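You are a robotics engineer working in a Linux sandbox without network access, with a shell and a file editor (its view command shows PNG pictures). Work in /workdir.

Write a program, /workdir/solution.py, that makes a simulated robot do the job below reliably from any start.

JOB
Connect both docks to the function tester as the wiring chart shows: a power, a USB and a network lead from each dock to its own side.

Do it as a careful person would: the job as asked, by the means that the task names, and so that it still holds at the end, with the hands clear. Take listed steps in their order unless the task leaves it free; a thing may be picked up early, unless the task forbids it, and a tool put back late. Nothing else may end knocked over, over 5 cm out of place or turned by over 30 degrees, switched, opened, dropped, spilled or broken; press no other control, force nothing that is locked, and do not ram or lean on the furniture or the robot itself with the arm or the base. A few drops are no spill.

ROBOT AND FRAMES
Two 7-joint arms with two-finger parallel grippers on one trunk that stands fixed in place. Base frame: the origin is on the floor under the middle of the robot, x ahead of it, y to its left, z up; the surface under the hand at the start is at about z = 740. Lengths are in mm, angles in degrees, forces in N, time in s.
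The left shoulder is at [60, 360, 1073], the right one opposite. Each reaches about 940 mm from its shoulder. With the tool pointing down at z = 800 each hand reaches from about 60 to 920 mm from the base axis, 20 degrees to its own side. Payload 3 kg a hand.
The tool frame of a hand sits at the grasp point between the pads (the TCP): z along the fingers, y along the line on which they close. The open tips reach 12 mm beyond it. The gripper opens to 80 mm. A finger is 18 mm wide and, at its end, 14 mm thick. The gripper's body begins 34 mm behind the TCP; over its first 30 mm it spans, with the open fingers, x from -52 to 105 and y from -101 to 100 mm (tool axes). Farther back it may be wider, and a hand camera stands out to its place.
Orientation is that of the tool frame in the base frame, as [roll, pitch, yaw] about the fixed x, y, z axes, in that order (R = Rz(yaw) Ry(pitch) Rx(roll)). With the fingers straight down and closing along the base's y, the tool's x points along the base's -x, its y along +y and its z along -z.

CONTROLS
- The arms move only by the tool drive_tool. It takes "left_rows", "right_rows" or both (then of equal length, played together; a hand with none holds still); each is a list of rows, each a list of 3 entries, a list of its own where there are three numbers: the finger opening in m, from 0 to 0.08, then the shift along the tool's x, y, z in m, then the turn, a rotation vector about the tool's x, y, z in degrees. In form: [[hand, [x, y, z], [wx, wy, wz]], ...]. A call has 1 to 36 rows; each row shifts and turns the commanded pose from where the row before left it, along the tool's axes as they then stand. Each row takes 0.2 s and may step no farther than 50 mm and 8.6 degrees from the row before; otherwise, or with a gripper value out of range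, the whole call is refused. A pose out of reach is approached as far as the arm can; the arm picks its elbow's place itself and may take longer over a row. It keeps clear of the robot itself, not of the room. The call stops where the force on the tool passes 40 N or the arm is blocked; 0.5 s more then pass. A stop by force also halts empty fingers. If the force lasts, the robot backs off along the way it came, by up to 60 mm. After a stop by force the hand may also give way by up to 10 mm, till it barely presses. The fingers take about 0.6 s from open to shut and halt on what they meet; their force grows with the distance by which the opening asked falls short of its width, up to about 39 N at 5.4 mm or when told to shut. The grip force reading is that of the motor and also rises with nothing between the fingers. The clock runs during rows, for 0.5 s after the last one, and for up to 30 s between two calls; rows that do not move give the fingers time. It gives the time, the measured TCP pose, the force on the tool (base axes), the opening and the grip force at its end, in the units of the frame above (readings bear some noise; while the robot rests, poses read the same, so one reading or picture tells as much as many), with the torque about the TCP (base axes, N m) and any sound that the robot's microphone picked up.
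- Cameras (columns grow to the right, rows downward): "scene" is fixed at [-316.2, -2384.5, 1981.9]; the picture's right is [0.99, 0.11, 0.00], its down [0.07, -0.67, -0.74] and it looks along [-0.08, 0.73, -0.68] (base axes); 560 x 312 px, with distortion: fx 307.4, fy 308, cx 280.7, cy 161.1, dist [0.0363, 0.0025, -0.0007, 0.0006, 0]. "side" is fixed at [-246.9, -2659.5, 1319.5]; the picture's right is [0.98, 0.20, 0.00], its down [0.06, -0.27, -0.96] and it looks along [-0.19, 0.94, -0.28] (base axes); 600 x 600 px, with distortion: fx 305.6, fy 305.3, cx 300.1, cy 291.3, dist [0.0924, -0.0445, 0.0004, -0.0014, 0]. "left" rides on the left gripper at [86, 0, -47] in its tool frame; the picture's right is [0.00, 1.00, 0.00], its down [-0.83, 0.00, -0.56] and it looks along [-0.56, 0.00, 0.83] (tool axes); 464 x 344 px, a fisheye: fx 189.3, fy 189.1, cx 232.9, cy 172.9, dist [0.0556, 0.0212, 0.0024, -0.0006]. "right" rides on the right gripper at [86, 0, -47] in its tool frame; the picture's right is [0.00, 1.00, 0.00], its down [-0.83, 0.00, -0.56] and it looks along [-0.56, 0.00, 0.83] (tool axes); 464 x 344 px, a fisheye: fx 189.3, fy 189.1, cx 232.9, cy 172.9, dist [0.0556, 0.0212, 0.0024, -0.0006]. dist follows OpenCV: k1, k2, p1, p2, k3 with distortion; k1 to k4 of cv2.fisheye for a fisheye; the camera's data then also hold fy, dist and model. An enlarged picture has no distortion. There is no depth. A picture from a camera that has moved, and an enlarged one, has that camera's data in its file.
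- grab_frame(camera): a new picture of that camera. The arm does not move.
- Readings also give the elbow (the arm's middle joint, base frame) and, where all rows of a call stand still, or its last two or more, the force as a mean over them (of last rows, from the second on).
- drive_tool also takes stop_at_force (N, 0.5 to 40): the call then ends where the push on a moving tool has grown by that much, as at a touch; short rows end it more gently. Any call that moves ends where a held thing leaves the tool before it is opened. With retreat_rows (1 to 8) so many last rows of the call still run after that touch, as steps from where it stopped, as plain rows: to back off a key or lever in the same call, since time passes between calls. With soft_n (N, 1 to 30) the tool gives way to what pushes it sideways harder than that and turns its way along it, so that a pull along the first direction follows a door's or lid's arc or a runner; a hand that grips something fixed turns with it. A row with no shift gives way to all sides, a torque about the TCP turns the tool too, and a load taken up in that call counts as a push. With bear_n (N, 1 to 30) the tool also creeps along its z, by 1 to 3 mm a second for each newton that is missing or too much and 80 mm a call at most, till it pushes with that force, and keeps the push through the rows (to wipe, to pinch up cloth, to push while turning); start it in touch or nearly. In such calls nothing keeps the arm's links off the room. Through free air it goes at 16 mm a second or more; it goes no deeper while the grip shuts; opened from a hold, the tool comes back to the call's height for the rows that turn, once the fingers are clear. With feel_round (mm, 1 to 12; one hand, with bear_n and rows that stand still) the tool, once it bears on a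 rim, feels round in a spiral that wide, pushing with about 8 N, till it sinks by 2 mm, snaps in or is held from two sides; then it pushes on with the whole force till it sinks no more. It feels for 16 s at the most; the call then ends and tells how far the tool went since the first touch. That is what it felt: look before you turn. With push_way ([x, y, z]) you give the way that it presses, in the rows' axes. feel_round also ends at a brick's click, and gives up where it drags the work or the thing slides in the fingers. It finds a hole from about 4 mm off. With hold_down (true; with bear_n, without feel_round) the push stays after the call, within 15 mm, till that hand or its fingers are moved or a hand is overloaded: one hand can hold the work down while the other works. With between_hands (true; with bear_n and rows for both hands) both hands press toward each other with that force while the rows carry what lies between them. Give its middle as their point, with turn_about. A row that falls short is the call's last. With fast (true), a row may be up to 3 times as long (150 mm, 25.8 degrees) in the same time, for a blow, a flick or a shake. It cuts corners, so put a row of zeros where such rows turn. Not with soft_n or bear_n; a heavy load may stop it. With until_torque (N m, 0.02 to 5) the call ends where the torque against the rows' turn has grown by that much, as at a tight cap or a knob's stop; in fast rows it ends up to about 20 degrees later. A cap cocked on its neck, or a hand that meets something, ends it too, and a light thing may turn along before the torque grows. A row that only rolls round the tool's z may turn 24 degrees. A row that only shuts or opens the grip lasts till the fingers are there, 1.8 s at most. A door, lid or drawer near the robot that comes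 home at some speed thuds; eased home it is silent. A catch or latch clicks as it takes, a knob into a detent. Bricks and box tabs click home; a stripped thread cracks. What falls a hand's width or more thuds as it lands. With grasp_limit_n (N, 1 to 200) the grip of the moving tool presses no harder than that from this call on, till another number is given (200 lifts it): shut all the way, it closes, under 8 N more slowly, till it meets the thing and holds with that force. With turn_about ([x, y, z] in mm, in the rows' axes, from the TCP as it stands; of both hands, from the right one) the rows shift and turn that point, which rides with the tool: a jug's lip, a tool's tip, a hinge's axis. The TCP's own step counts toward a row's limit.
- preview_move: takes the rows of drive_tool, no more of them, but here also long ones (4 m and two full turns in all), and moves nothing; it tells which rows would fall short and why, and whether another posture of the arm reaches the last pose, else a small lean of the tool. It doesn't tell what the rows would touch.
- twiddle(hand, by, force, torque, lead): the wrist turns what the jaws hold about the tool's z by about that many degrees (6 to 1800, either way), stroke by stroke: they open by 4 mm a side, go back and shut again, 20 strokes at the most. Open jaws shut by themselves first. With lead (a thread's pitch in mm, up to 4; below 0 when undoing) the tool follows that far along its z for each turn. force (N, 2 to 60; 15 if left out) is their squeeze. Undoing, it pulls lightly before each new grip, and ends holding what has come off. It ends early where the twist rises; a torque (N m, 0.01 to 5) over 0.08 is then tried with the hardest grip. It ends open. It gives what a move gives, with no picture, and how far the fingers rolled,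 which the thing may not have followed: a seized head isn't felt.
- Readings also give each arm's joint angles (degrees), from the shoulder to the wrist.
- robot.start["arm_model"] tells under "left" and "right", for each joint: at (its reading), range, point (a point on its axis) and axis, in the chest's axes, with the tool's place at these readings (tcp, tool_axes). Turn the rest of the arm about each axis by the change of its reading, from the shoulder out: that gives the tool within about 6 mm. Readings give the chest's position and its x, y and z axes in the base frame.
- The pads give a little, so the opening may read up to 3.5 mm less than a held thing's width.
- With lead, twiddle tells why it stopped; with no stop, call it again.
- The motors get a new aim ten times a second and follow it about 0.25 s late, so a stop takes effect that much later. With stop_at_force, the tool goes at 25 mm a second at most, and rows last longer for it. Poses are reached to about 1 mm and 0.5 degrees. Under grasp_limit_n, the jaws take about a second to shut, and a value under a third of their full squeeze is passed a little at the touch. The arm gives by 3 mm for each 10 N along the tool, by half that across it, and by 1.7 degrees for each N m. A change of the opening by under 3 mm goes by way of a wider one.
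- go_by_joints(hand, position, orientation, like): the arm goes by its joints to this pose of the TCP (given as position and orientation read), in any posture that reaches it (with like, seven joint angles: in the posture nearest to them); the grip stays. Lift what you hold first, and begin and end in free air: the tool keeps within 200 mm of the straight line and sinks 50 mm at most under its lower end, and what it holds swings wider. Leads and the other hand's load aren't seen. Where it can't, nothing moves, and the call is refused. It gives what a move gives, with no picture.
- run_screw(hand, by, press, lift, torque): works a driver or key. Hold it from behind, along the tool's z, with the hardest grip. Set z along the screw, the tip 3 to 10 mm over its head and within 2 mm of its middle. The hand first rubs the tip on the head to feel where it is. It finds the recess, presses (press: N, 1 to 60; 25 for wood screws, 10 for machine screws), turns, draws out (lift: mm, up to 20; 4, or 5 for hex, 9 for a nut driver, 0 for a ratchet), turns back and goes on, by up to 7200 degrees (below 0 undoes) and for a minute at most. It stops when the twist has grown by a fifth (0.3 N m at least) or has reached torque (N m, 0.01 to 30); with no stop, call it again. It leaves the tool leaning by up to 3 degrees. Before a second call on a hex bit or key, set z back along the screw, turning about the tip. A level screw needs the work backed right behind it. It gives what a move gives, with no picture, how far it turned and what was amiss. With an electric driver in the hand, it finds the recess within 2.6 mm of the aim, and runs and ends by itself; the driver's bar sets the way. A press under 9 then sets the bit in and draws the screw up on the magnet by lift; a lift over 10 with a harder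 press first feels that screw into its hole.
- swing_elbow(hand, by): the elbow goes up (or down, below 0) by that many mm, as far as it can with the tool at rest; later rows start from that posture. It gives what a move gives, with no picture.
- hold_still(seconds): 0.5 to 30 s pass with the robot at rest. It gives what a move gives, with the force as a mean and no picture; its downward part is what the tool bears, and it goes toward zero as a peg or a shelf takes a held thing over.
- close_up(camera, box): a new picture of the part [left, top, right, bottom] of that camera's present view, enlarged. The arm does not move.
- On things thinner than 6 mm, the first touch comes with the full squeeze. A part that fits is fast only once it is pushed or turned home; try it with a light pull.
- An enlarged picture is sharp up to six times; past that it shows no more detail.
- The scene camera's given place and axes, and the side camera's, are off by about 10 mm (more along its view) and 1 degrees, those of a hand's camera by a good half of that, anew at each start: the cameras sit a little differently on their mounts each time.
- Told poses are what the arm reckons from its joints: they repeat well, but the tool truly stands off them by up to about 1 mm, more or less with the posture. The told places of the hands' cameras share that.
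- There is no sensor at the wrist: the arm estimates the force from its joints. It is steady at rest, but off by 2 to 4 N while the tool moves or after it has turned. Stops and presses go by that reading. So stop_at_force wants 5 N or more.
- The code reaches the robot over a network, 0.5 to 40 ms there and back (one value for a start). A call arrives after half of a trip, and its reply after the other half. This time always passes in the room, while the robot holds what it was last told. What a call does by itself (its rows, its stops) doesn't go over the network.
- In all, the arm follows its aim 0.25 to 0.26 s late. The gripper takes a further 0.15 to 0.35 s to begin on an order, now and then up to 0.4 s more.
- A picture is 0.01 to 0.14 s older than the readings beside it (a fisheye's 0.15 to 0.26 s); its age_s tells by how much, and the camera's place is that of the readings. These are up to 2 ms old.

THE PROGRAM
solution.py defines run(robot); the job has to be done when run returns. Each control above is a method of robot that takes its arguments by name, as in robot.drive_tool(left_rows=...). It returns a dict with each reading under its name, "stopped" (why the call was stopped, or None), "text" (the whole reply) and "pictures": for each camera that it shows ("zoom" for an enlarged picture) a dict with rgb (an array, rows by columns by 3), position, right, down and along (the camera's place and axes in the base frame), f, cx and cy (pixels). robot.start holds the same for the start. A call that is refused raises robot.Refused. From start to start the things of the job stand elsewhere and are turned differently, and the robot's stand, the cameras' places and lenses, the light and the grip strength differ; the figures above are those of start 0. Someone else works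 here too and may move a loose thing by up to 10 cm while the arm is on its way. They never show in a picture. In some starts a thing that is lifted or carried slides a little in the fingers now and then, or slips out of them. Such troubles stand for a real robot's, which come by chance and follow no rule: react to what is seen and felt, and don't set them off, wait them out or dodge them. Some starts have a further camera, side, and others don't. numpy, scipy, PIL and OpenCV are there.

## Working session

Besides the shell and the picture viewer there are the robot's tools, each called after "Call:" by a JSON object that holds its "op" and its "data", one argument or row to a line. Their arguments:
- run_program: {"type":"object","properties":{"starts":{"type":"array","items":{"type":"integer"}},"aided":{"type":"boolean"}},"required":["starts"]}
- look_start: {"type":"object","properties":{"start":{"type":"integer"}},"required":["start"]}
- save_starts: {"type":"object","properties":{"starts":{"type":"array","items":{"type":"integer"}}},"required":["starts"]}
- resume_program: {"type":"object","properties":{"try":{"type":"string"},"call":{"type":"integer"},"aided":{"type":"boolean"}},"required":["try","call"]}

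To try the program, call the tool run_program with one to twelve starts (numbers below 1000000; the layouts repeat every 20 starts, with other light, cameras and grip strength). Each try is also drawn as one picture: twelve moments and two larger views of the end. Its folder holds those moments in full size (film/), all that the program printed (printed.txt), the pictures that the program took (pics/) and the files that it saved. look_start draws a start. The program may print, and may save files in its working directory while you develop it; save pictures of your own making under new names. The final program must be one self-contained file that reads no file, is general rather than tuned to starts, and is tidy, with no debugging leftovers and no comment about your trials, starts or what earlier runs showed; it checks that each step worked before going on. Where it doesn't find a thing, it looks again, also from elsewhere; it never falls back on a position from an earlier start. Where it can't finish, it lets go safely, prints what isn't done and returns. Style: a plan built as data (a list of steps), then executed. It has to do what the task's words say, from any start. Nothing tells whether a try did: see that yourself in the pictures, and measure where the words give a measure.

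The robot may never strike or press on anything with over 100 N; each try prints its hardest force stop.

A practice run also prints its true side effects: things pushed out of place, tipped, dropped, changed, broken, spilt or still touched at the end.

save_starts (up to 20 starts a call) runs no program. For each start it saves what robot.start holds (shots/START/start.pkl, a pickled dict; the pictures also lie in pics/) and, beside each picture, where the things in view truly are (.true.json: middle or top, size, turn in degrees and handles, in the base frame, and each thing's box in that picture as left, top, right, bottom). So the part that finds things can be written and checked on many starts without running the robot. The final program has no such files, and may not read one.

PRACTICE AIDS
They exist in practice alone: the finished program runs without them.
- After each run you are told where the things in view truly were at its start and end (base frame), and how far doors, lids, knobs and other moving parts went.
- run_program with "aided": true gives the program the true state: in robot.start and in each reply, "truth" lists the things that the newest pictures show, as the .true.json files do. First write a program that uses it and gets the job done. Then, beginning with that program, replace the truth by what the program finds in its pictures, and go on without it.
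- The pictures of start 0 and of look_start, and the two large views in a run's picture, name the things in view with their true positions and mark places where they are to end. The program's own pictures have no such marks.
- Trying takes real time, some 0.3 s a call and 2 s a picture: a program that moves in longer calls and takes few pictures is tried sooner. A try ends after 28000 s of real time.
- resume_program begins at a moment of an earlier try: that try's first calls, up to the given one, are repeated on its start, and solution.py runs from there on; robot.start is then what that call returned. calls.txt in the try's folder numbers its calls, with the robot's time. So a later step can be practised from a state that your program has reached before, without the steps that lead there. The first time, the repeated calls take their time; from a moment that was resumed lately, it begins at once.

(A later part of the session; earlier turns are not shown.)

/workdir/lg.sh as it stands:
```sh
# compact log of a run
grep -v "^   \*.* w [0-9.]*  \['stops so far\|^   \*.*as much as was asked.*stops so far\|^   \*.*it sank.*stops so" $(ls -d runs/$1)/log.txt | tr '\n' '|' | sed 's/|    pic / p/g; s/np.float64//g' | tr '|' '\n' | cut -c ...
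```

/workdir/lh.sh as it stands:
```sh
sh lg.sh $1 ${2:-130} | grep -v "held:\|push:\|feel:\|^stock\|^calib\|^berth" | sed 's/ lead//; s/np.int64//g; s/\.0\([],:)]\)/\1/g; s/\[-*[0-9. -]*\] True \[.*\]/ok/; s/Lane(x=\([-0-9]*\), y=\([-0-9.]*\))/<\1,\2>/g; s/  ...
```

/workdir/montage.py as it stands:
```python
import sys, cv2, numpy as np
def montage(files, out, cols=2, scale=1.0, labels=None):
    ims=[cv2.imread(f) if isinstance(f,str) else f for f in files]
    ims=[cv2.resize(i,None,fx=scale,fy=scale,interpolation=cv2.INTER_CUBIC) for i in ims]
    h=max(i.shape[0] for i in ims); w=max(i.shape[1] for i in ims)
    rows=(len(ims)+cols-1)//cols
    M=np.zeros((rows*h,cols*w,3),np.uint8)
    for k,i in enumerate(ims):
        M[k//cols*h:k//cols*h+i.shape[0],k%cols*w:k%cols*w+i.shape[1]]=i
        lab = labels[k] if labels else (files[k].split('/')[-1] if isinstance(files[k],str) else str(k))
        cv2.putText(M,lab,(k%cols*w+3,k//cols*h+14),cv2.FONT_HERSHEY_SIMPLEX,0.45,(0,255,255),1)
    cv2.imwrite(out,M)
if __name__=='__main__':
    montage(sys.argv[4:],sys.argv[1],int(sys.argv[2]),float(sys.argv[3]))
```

View /workdir/v/a.png

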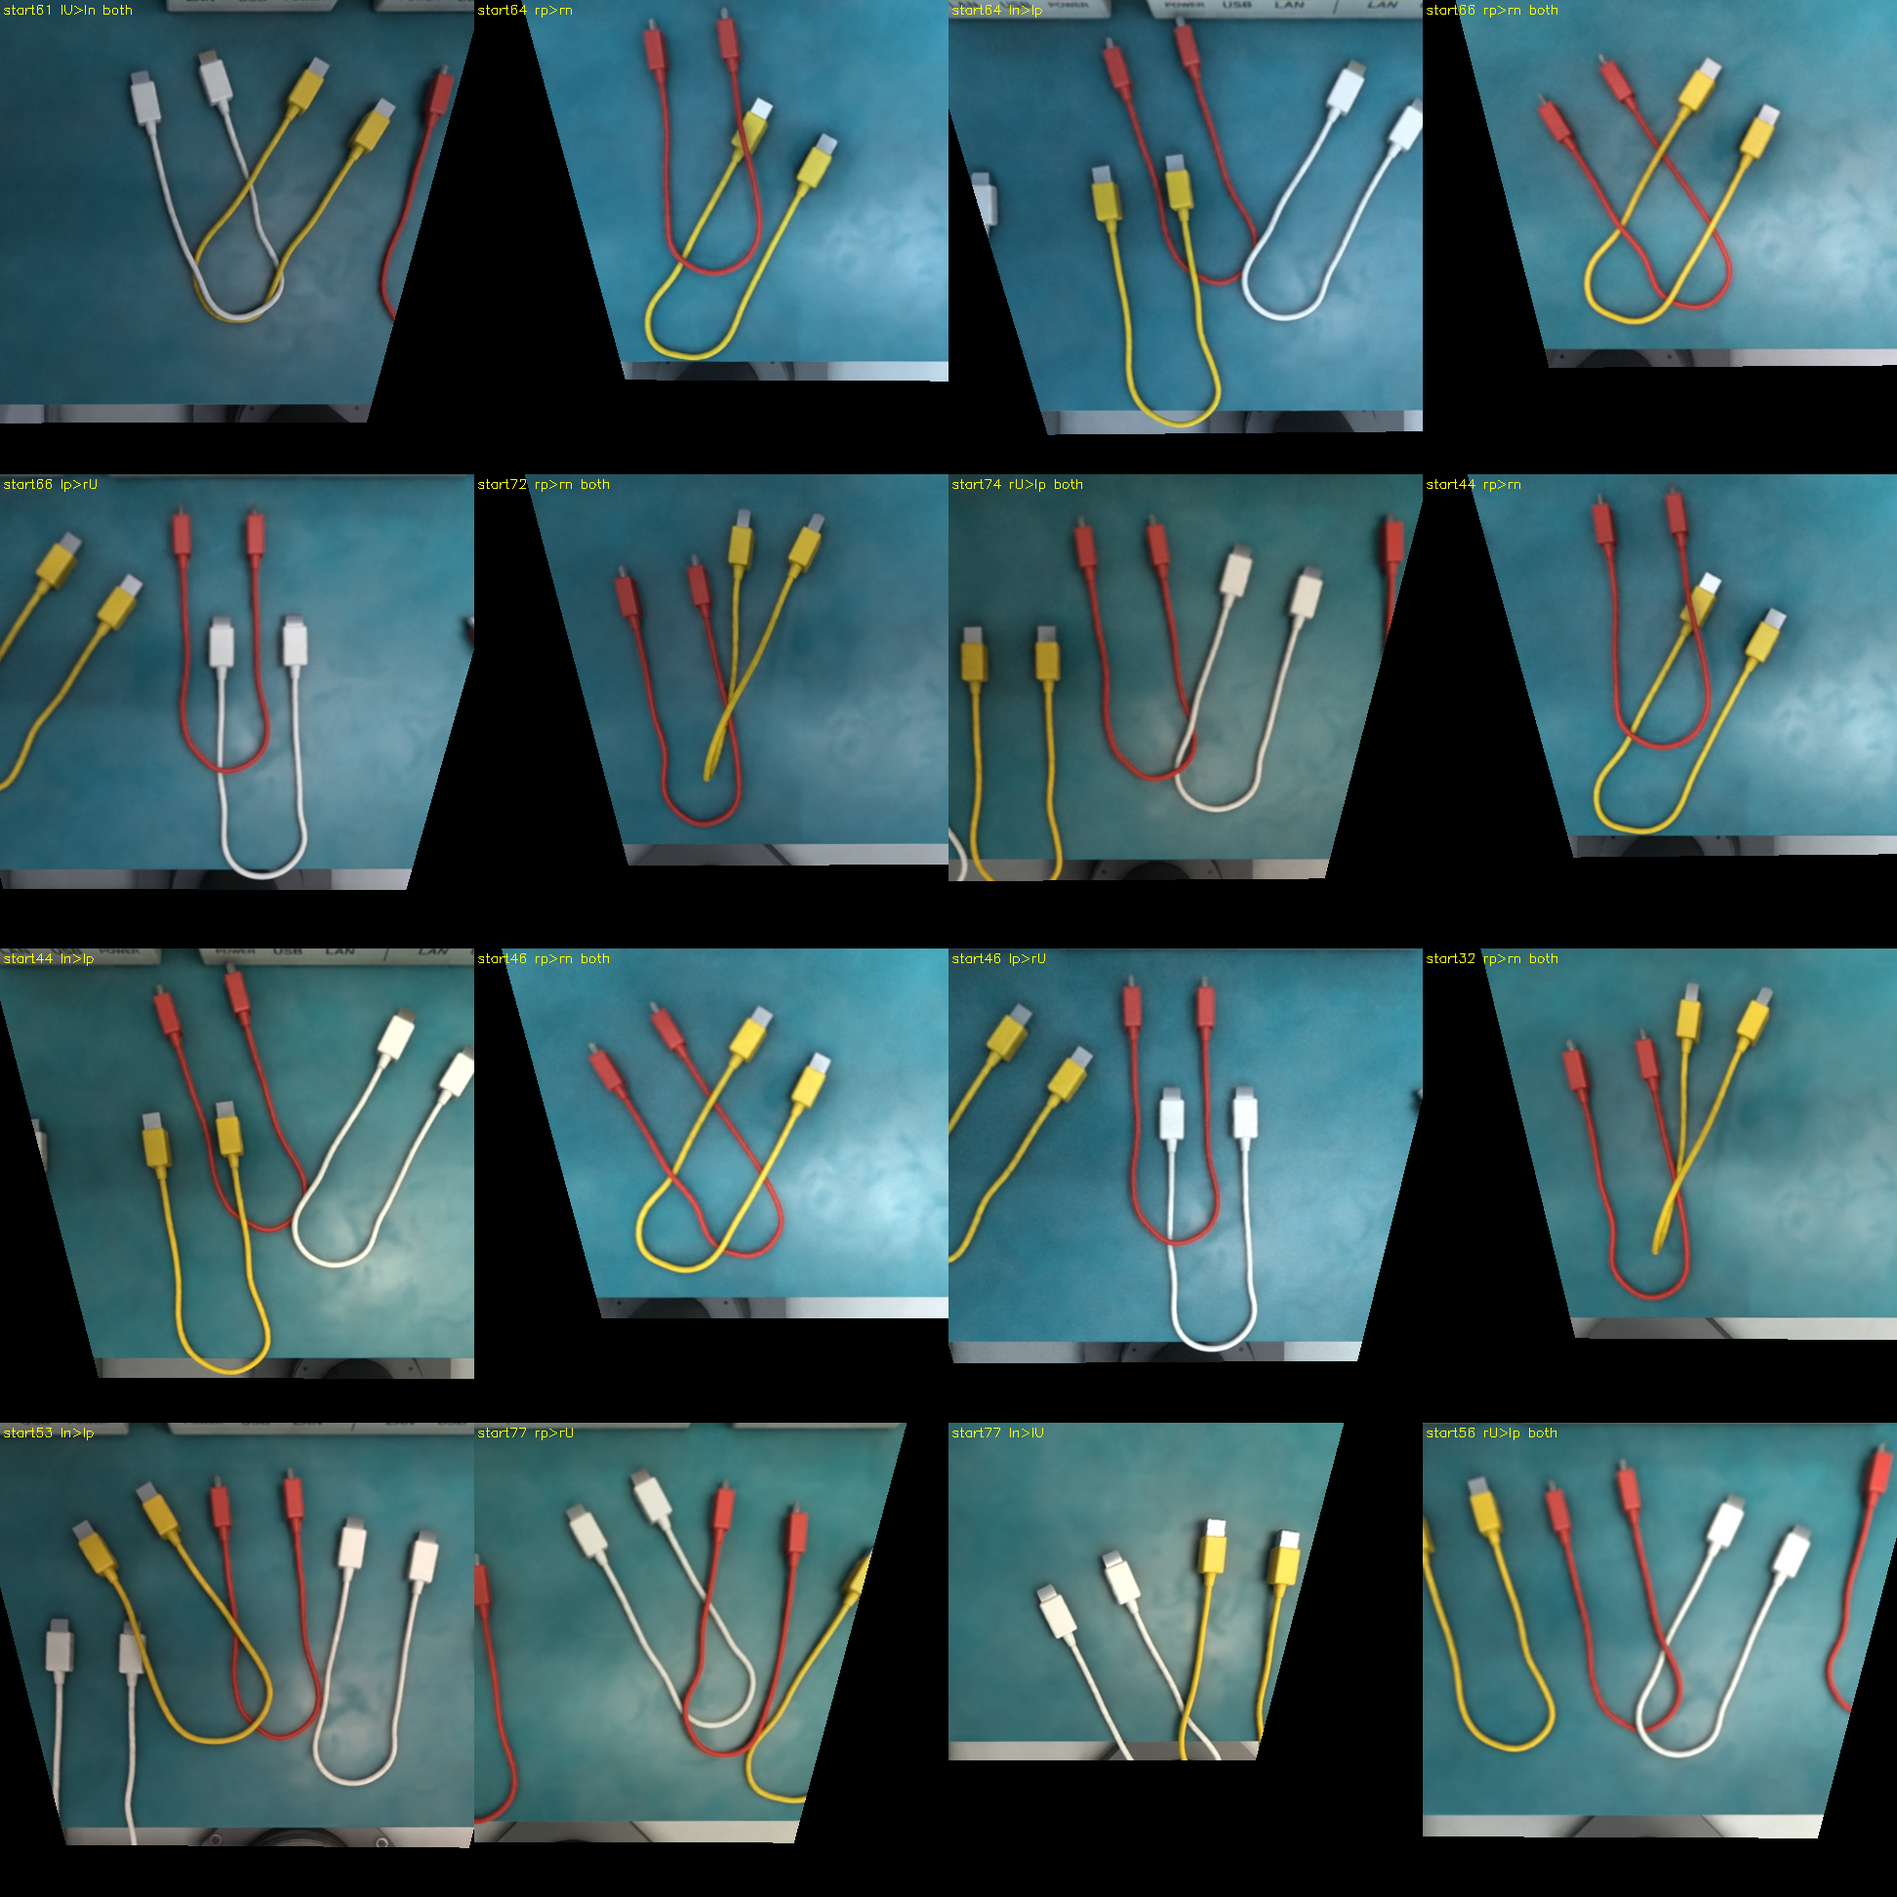

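```bash
cd /workdir && python3 pics.py 033_start74 4 0.8 715 751 779 855 865 908 1000 1146 1236 1295 1737 1858; grep -n "^12[67][0-9]\b\|^128[0-5]\b" runs/033_start74/calls.txt | cut -c1-220 | tail -16
```

```text
1270:1270 2064.5 s go_by_joints
1271:1271 2065.8 s go_by_joints
1272:1272 2067.2 s go_by_joints
1273:1273 2069.3 s drive_tool
1274:1274 2072.7 s drive_tool
1275:1275 2074.0 s drive_tool
1276:1276 2076.8 s drive_tool
1277:1277 2078.4 s go_by_joints
1278:1278 2082.8 s drive_tool
1279:1279 2086.1 s drive_tool
1280:1280 2087.5 s drive_tool
1281:1281 2088.8 s drive_tool
1282:1282 2090.1 s drive_tool
1283:1283 2093.5 s drive_tool
1284:1284 2094.6 s go_by_joints
1285:1285 2096.0 s go_by_joints
```

View /workdir/v/a.png

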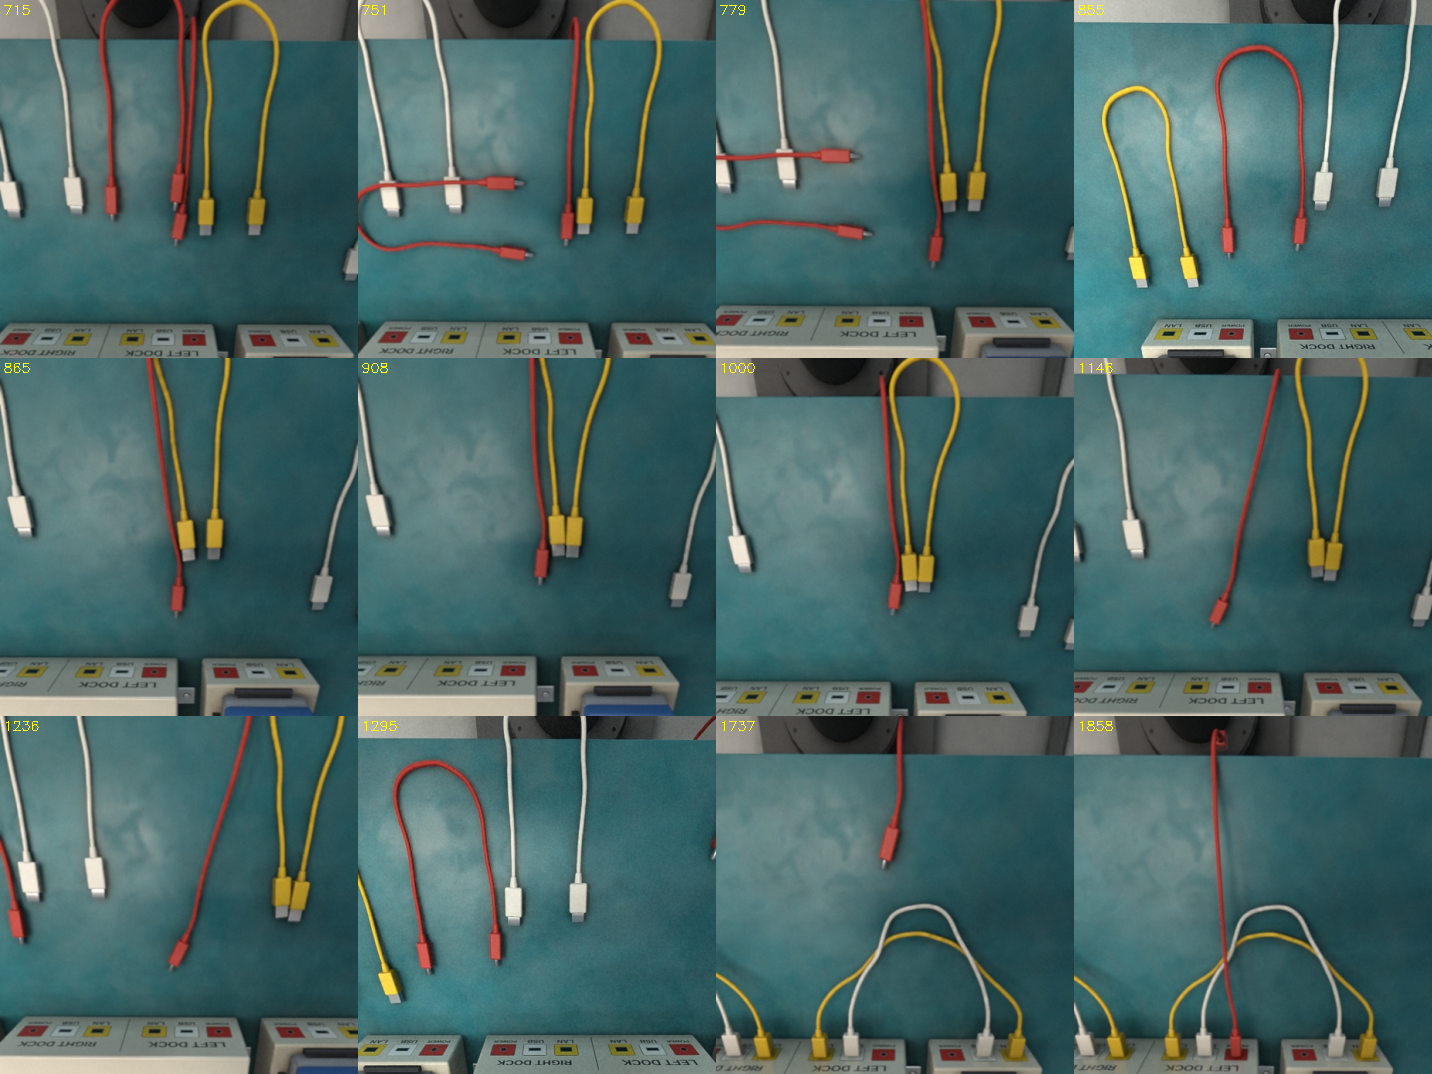

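```bash
cd /workdir && sh lh.sh 032_start56 400 | cut -c1-200 | head -24; echo; sh lh.sh 033_start72 400 | cut -c1-200 | head -30; cat ed.py; cat mkx.py src/x_top.py
```

```text
    pic 14 p17 p22 p27 p32 p36 p40 p44
lay out r.pow [<-100,-154>, <-50,-335>]  p120
== r.pow (-49,-178 -12°) (-39,-126 -12°) lift r.at [-206. -115.] to <-100,-154> G cost 0.0 open 18 yaw -98 z -0.5 width 2.6 p140 p159
== r.pow (-98,-189 0°) (-102,-118 0°)
lay out r.USB [<-155,-54>, <-100,-55>]  p162
== r.USB (-95,-66 -24°) (-74,-18 -24°) lift r.at [-237.    8.] to <-155,-54> G cost 1.5 open 18 yaw -69 z 0.1 width 2.2 p178
  taken <-155,-54> p183 p201
== r.USB (-55,-370 -12°) (-52,-325 -12°)
lay out l.net [<-100,154>, <-100,165>]  p211
== l.net (-67,151 12°) (-82,202 18°) lift l.at [-232.  129.] to <-100,154> G cost 0.0 open 18 yaw -70 z -0.1 width 2.2 p227 p246
== l.net (-100,119 0°) (-106,195 0°)
lay out l.USB [<-100,294>, <-50,345>]  p250
== l.USB (34,318 6°) (27,369 6°) lift l.at [-135.  319.] to <-100,294> G cost 0.0 open 18 yaw -72 z -0.5 width 2.4 p266 p285
== l.USB (-97,262 0°) (-100,319 0°)
lay out l.pow [<-155,54>, <-100,45>]  p289
== l.pow (-44,48 48°) (-63,96 48°) lift l.at [-178.  -31.] to <-155,54> G cost 0.0 open 18 yaw -72 z -0.2 width 2.6 p306 p326
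== l.pow (-163,21 6°) (-157,93 6°)
lay out l.pow [<-155,54>, <-100,45>]  p329
== l.pow (-163,21 6°) (-157,93 6°) p332 move l.pow (-164,21 5°) by 12.0 at 4.0 G cost 0.0 open 24 yaw 5 z -0.3 width 11.0 L (-86,24 0°) p350
== l.pow (-85,25 12°) (-154,97 24°) p353 move l.pow (-155,96 24°) by 12.0 at 4.0 G cost 0.6 open 24 yaw 24 z 3.6 width 11.0 L (-87,82 0°) p373
== l.pow (-85,25 12°) (-85,82 0°)
lay out r.USB [<-155,-54>, <-100,-55>]  p385
== r.USB (-55,-370 -12°) (-51,-325 -12°) lift r.at [-217. -320.] to <-155,-54> G cost 0.0 open 18 yaw -94 z 0.3 width 2.7 p405 p424
== r.USB (-151,-78 0°) (-160,-21 0°)

    pic 13 p16 p21 p26 p31 p35 p39 p43
lay out r.USB [<-155,-54>, <-100,-55>]  p120
== r.USB (-55,-55 -12°) (-46,-4 -12°) lift r.at [-211.    3.] to <-155,-54> G cost 0.0 open 18 yaw -101 z -0.2 width 2.8 p138 p161
== r.USB (-156,-86 0°) (-158,-22 0°)
lay out l.USB [<-100,294>, <-50,345>]  p172
== l.USB (-69,246 -24°) (-45,292 -24°) lift l.at [-208.  341.] to <-100,294> G cost 0.0 open 18 yaw -106 z -0.1 width 2.8 p190 p209
== l.USB (-97,262 0°) (-100,321 0°)
lay out l.pow [<-155,54>, <-100,45>]  p213
== l.pow (-89,44 -24°) (-70,93 -18°) lift l.at [-240.   99.] to <-155,54> G cost 0.2 open 18 yaw -110 z -0.2 width 2.8 p230 p250
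== l.pow (-162,23 -6°) (-160,97 -6°)
lay out l.pow [<-155,54>, <-100,45>]  p253
== l.pow (-162,24 -6°) (-160,97 -6°) p256 move l.pow (-162,24 -7°) by 12.0 at 4.0 G cost 0.0 open 24 yaw -7 z 1.0 width 11.2 L (-86,25 0°) p274
== l.pow (-85,23 6°) (-155,102 24°) p277 move l.pow (-157,101 20°) by 12.0 at 4.0 G cost 1.9 open 33 yaw 44 z 1.6 width 11.2 L (-86,83 0°) p298
== l.pow (-84,22 6°) (-82,81 0°)
lay out l.pow [<-155,54>, <-100,45>]  p301
== l.pow (-85,22 6°) (-83,81 0°) lift l.at [-242.   27.] to <-155,54> G cost 0.0 open 18 yaw -96 z 0.3 width 2.8 p318 p338
== l.pow (-165,22 -6°) (-159,98 -6°)
lay out l.pow [<-155,54>, <-100,45>]  p341
== l.pow (-164,23 -6°) (-158,99 -6°) p344 move l.pow (-165,22 -5°) by 12.0 at 4.0 G cost 0.0 open 24 yaw -5 z 0.9 width 11.2 L (-86,25 0°) p362
== l.pow (-85,24 6°) (-156,102 18°) p365 move l.pow (-156,102 17°) by 12.0 at 4.0 G cost 0.4 open 20 yaw 17 z 0.7 width 11.2 L (-86,83 0°) p383
== l.pow (-85,23 6°) (-85,83 0°)
lay out l.pow [<-155,54>, <-100,45>]  p386
== l.pow (-85,22 6°) (-86,82 0°) lift l.at [-243.   26.] to <-155,54> G cost 0.0 open 18 yaw -93 z -0.1 width 2.5 p403 p423
== l.pow (-162,22 -6°) (-159,98 -6°)
lay out l.pow [<-155,54>, <-100,45>]  p426
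== l.pow (-162,22 -6°) (-159,99 -6°) p429 move l.pow (-163,23 -6°) by 12.0 at 4.0 G cost 0.0 open 24 yaw -6 z 0.6 width 11.2 L (-86,25 0°) p447
== l.pow (-85,24 6°) (-156,103 24°) p450 move l.pow (-156,102 21°) by 12.0 at 4.0 G cost 0.5 open 16 yaw 21 z 1.2 width 11.2 L (-86,83 0°) p468
== l.pow (-84,23 6°) (-85,83 0°)
lay out r.net [<-50,-335>, <-50,-355>] covered p479
== r.net (-72,-263 -24°) (-71,-217 -6°)
def sub(f,*pairs):
    p=open(f).read()
    for a,b in pairs:
        assert p.count(a)==1,(f,a,p.count(a))
        p=p.replace(a,b)
    open(f,'w').write(p)
def cut(f,a,b):
    p=open(f).read(); return p[p.index(a):p.index(b)]
"""python3 mkx.py RUN experiment.py : solution.py = program + dbg + calibration of RUN + experiment"""
import sys,re
log=open('runs/%s/log.txt'%sys.argv[1]).read()
cal=[[float(v) for v in m.split()] for m in re.findall(r'calibrated \d+ \[(.*?)\]',log)]
src=''.join(open('src/%s.py'%n).read() for n in 'p0 p1 p2 p3 p4 dbg'.split())
src+='''
CAL=%r
def resumed(robot):
    job=Job(robot); note_job(job)
    for arm,c in zip(job.arms.values(),CAL):
        note('calibrated 0',np.array(c))
        arm.mount=np.array(c[:6]); arm.panel=job.panel=Panel(*c[6:]); arm.chain.elbow_room=c[7]+WALL-135 if arm.side>0 else 520.0
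        arm.opening=round(arm.width) if arm.width>20 else 30.0
    job.active=min(job.arms.values(),key=lambda a:a.pose.position[2])
    return job
'''%cal+open(sys.argv[2]).read()
src=src.replace('self.lens = (robot.start["pictures"][hand], self.pose)','self.lens = (robot.start["pictures"].get(hand) or robot.grab_frame(camera=hand)["pictures"][hand], self.pose)')
open('solution.py','w').write(src); compile(src,'solution.py','exec')
def run(robot):
    job = resumed(robot)
    job.let_go(job.active)
    for hand in SIDES: job.take_stock(job.take(hand), None)
    job.share_out(); job.allot_berths()
    for lead in job.leads:
        job.look_round(job.take(lead.hand), lead)
        note(lead, lead.stands_upright(), [len(p.course) for p in lead.plugs], [round(np.linalg.norm(x.point-y.point)) for x,y in zip(*(p.course for p in lead.plugs))][12:34])
        if lead.stands_upright():
            for k in range(4):
                if job.is_laid_out(lead): break
                try: job.lay_out(lead, [lead.berth])
                except Trouble as t: print(t); job.let_go(job.active)
```

```bash
cd /workdir && sed -n 1,40p t16.py; cat t18.py | head -30
```

```text
import pickle,time,sys
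for f in ('p0','p1','p2','p3','p4'): exec(open(f'src/{f}.py').read())
np.set_printoptions(precision=2, suppress=True, linewidth=200)
def note_reply(*a): pass
def note(*a): print(*a)
def brief(panel, plugs): return ' '.join('(%.0f,%.0f %.0f° %.2f)' % (*panel.local(p.middle)[:2], wrapped(p.yaw), p.score) for p in plugs)
from pics import table, picture
from montage import montage
import glob,re
def show(im): return np.nan_to_num(im).clip(0,255).astype(np.uint8)[:,:,::-1].copy()
def setup(run):
    class R: start=pickle.load(open('shots/0/start.pkl','rb'))
    job=Job(R)
    cal=[np.array(re.search(r'\[(.*)\]',l).group(1).split(),float) for l in open(glob.glob('runs/%s'%run)[0]+'/log.txt') if l.startswith('calibrated')]
    for a,c in zip(job.arms.values(),cal):
        a.mount=c[:6]; a.panel=job.panel=Panel(*c[6:]); a.chain.elbow_room=c[7]+WALL-135 if a.side>0 else 520
    return job,table(run)
def case(run,call,hand,name,xy,done):
    job,T=setup(run); arm=job.arms[hand]
    for l in job.leads:
        if l.hand[0]+l.kind.name[0] in done: l.empty=[]
    lead=[l for l in job.leads if l.hand==hand and l.kind.name==name][0]
    view=View(picture(T[call]),arm.mount); job.look_from=lambda *a: view
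    lead.plugs=[Plug(lead.kind,arm.panel.point(*xy[:2],-30),xy[2],1)]
    chart=job.examine(arm,lead,0); plug=lead.plugs[0]
    im=show(view.rgb); print(run,call,brief(arm.panel,[plug]))
    for p,_ in chart.trace(plug): cv2.circle(im,tuple(int(v) for v in view.project(p)),2,(255,0,255),-1)
    for fp,col in ((True,(0,255,0)),(False,(255,128,0))):
        t0=time.time(); g=job.best_grasp(arm,lead,chart,plug,fp)
        print('   ',fp,g and (round(g.cost,1),round(g.opening),g.thickness,round(tool_yaw(g.pose.rotation))),'%.1fs'%(time.time()-t0))
        if g:
            for s in (1,-1):
                q=g.pose.position-10*UP+np.array([(x,s*(g.opening/2+y),0) for x,y in ((-9,0),(9,0),(9,14),(-9,14))])@turn('z',tool_yaw(g.pose.rotation)).T
                cv2.polylines(im,[view.project(q).astype(np.int32)],True,col,1)
    return im
if __name__=='__main__':
    ims=[case('017_start14',447,'left','power',(-57,35,73),'rp rU rn'),
         case('017_start14',286,'right','network',(50,-323,-32),'rp rU'),
         case('017_start3',601,'left','network',(-178,111,6),'rp rU rn lp lU'),
         case('017_start3',604,'left','network',(-167,92,18),'rp rU rn lp lU'),
from t16 import *
def stock_views(run):
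    job,T=setup(run); L=open(glob.glob('runs/%s'%run)[0]+'/log.txt').read().split('\n')
    out=[]
    for k,i in enumerate([i for i,l in enumerate(L) if l.startswith('calibrated')][-2:]):
        arm=list(job.arms.values())[k]
        for l in L[i+1:i+4]:
            if l.startswith('    pic'): out.append((arm,View(picture(T[int(l.split()[1])]),arm.mount)))
    return job,out
if __name__=='__main__':
    ims=[];labs=[]
    for run,x,y in (('018_start16',-180,20),('018_start6',-180,40),('018_start6',-200,-210),('017_start14',-200,10),('018_start1',-190,210),('017_start4',-200,40),('018_start2',-130,90),('018_start15',-200,230)):
        job,vs=stock_views(run)
        best=None
        for arm,v in vs:
            yy,xx=np.meshgrid(np.arange(y+65,y-65,-.45),np.arange(x+65,x-65,-.45))
            im=v.sample(arm.panel.point(xx,yy,-32)); c=np.isnan(im).mean()*10+np.linalg.norm(v.origin-arm.panel.point(x,y))/300
            if best is None or c<best[0]: best=c,im
        ims.append(show(best[1])); labs.append(run)
    montage(ims,'v/a.png',4,1,labs)
```

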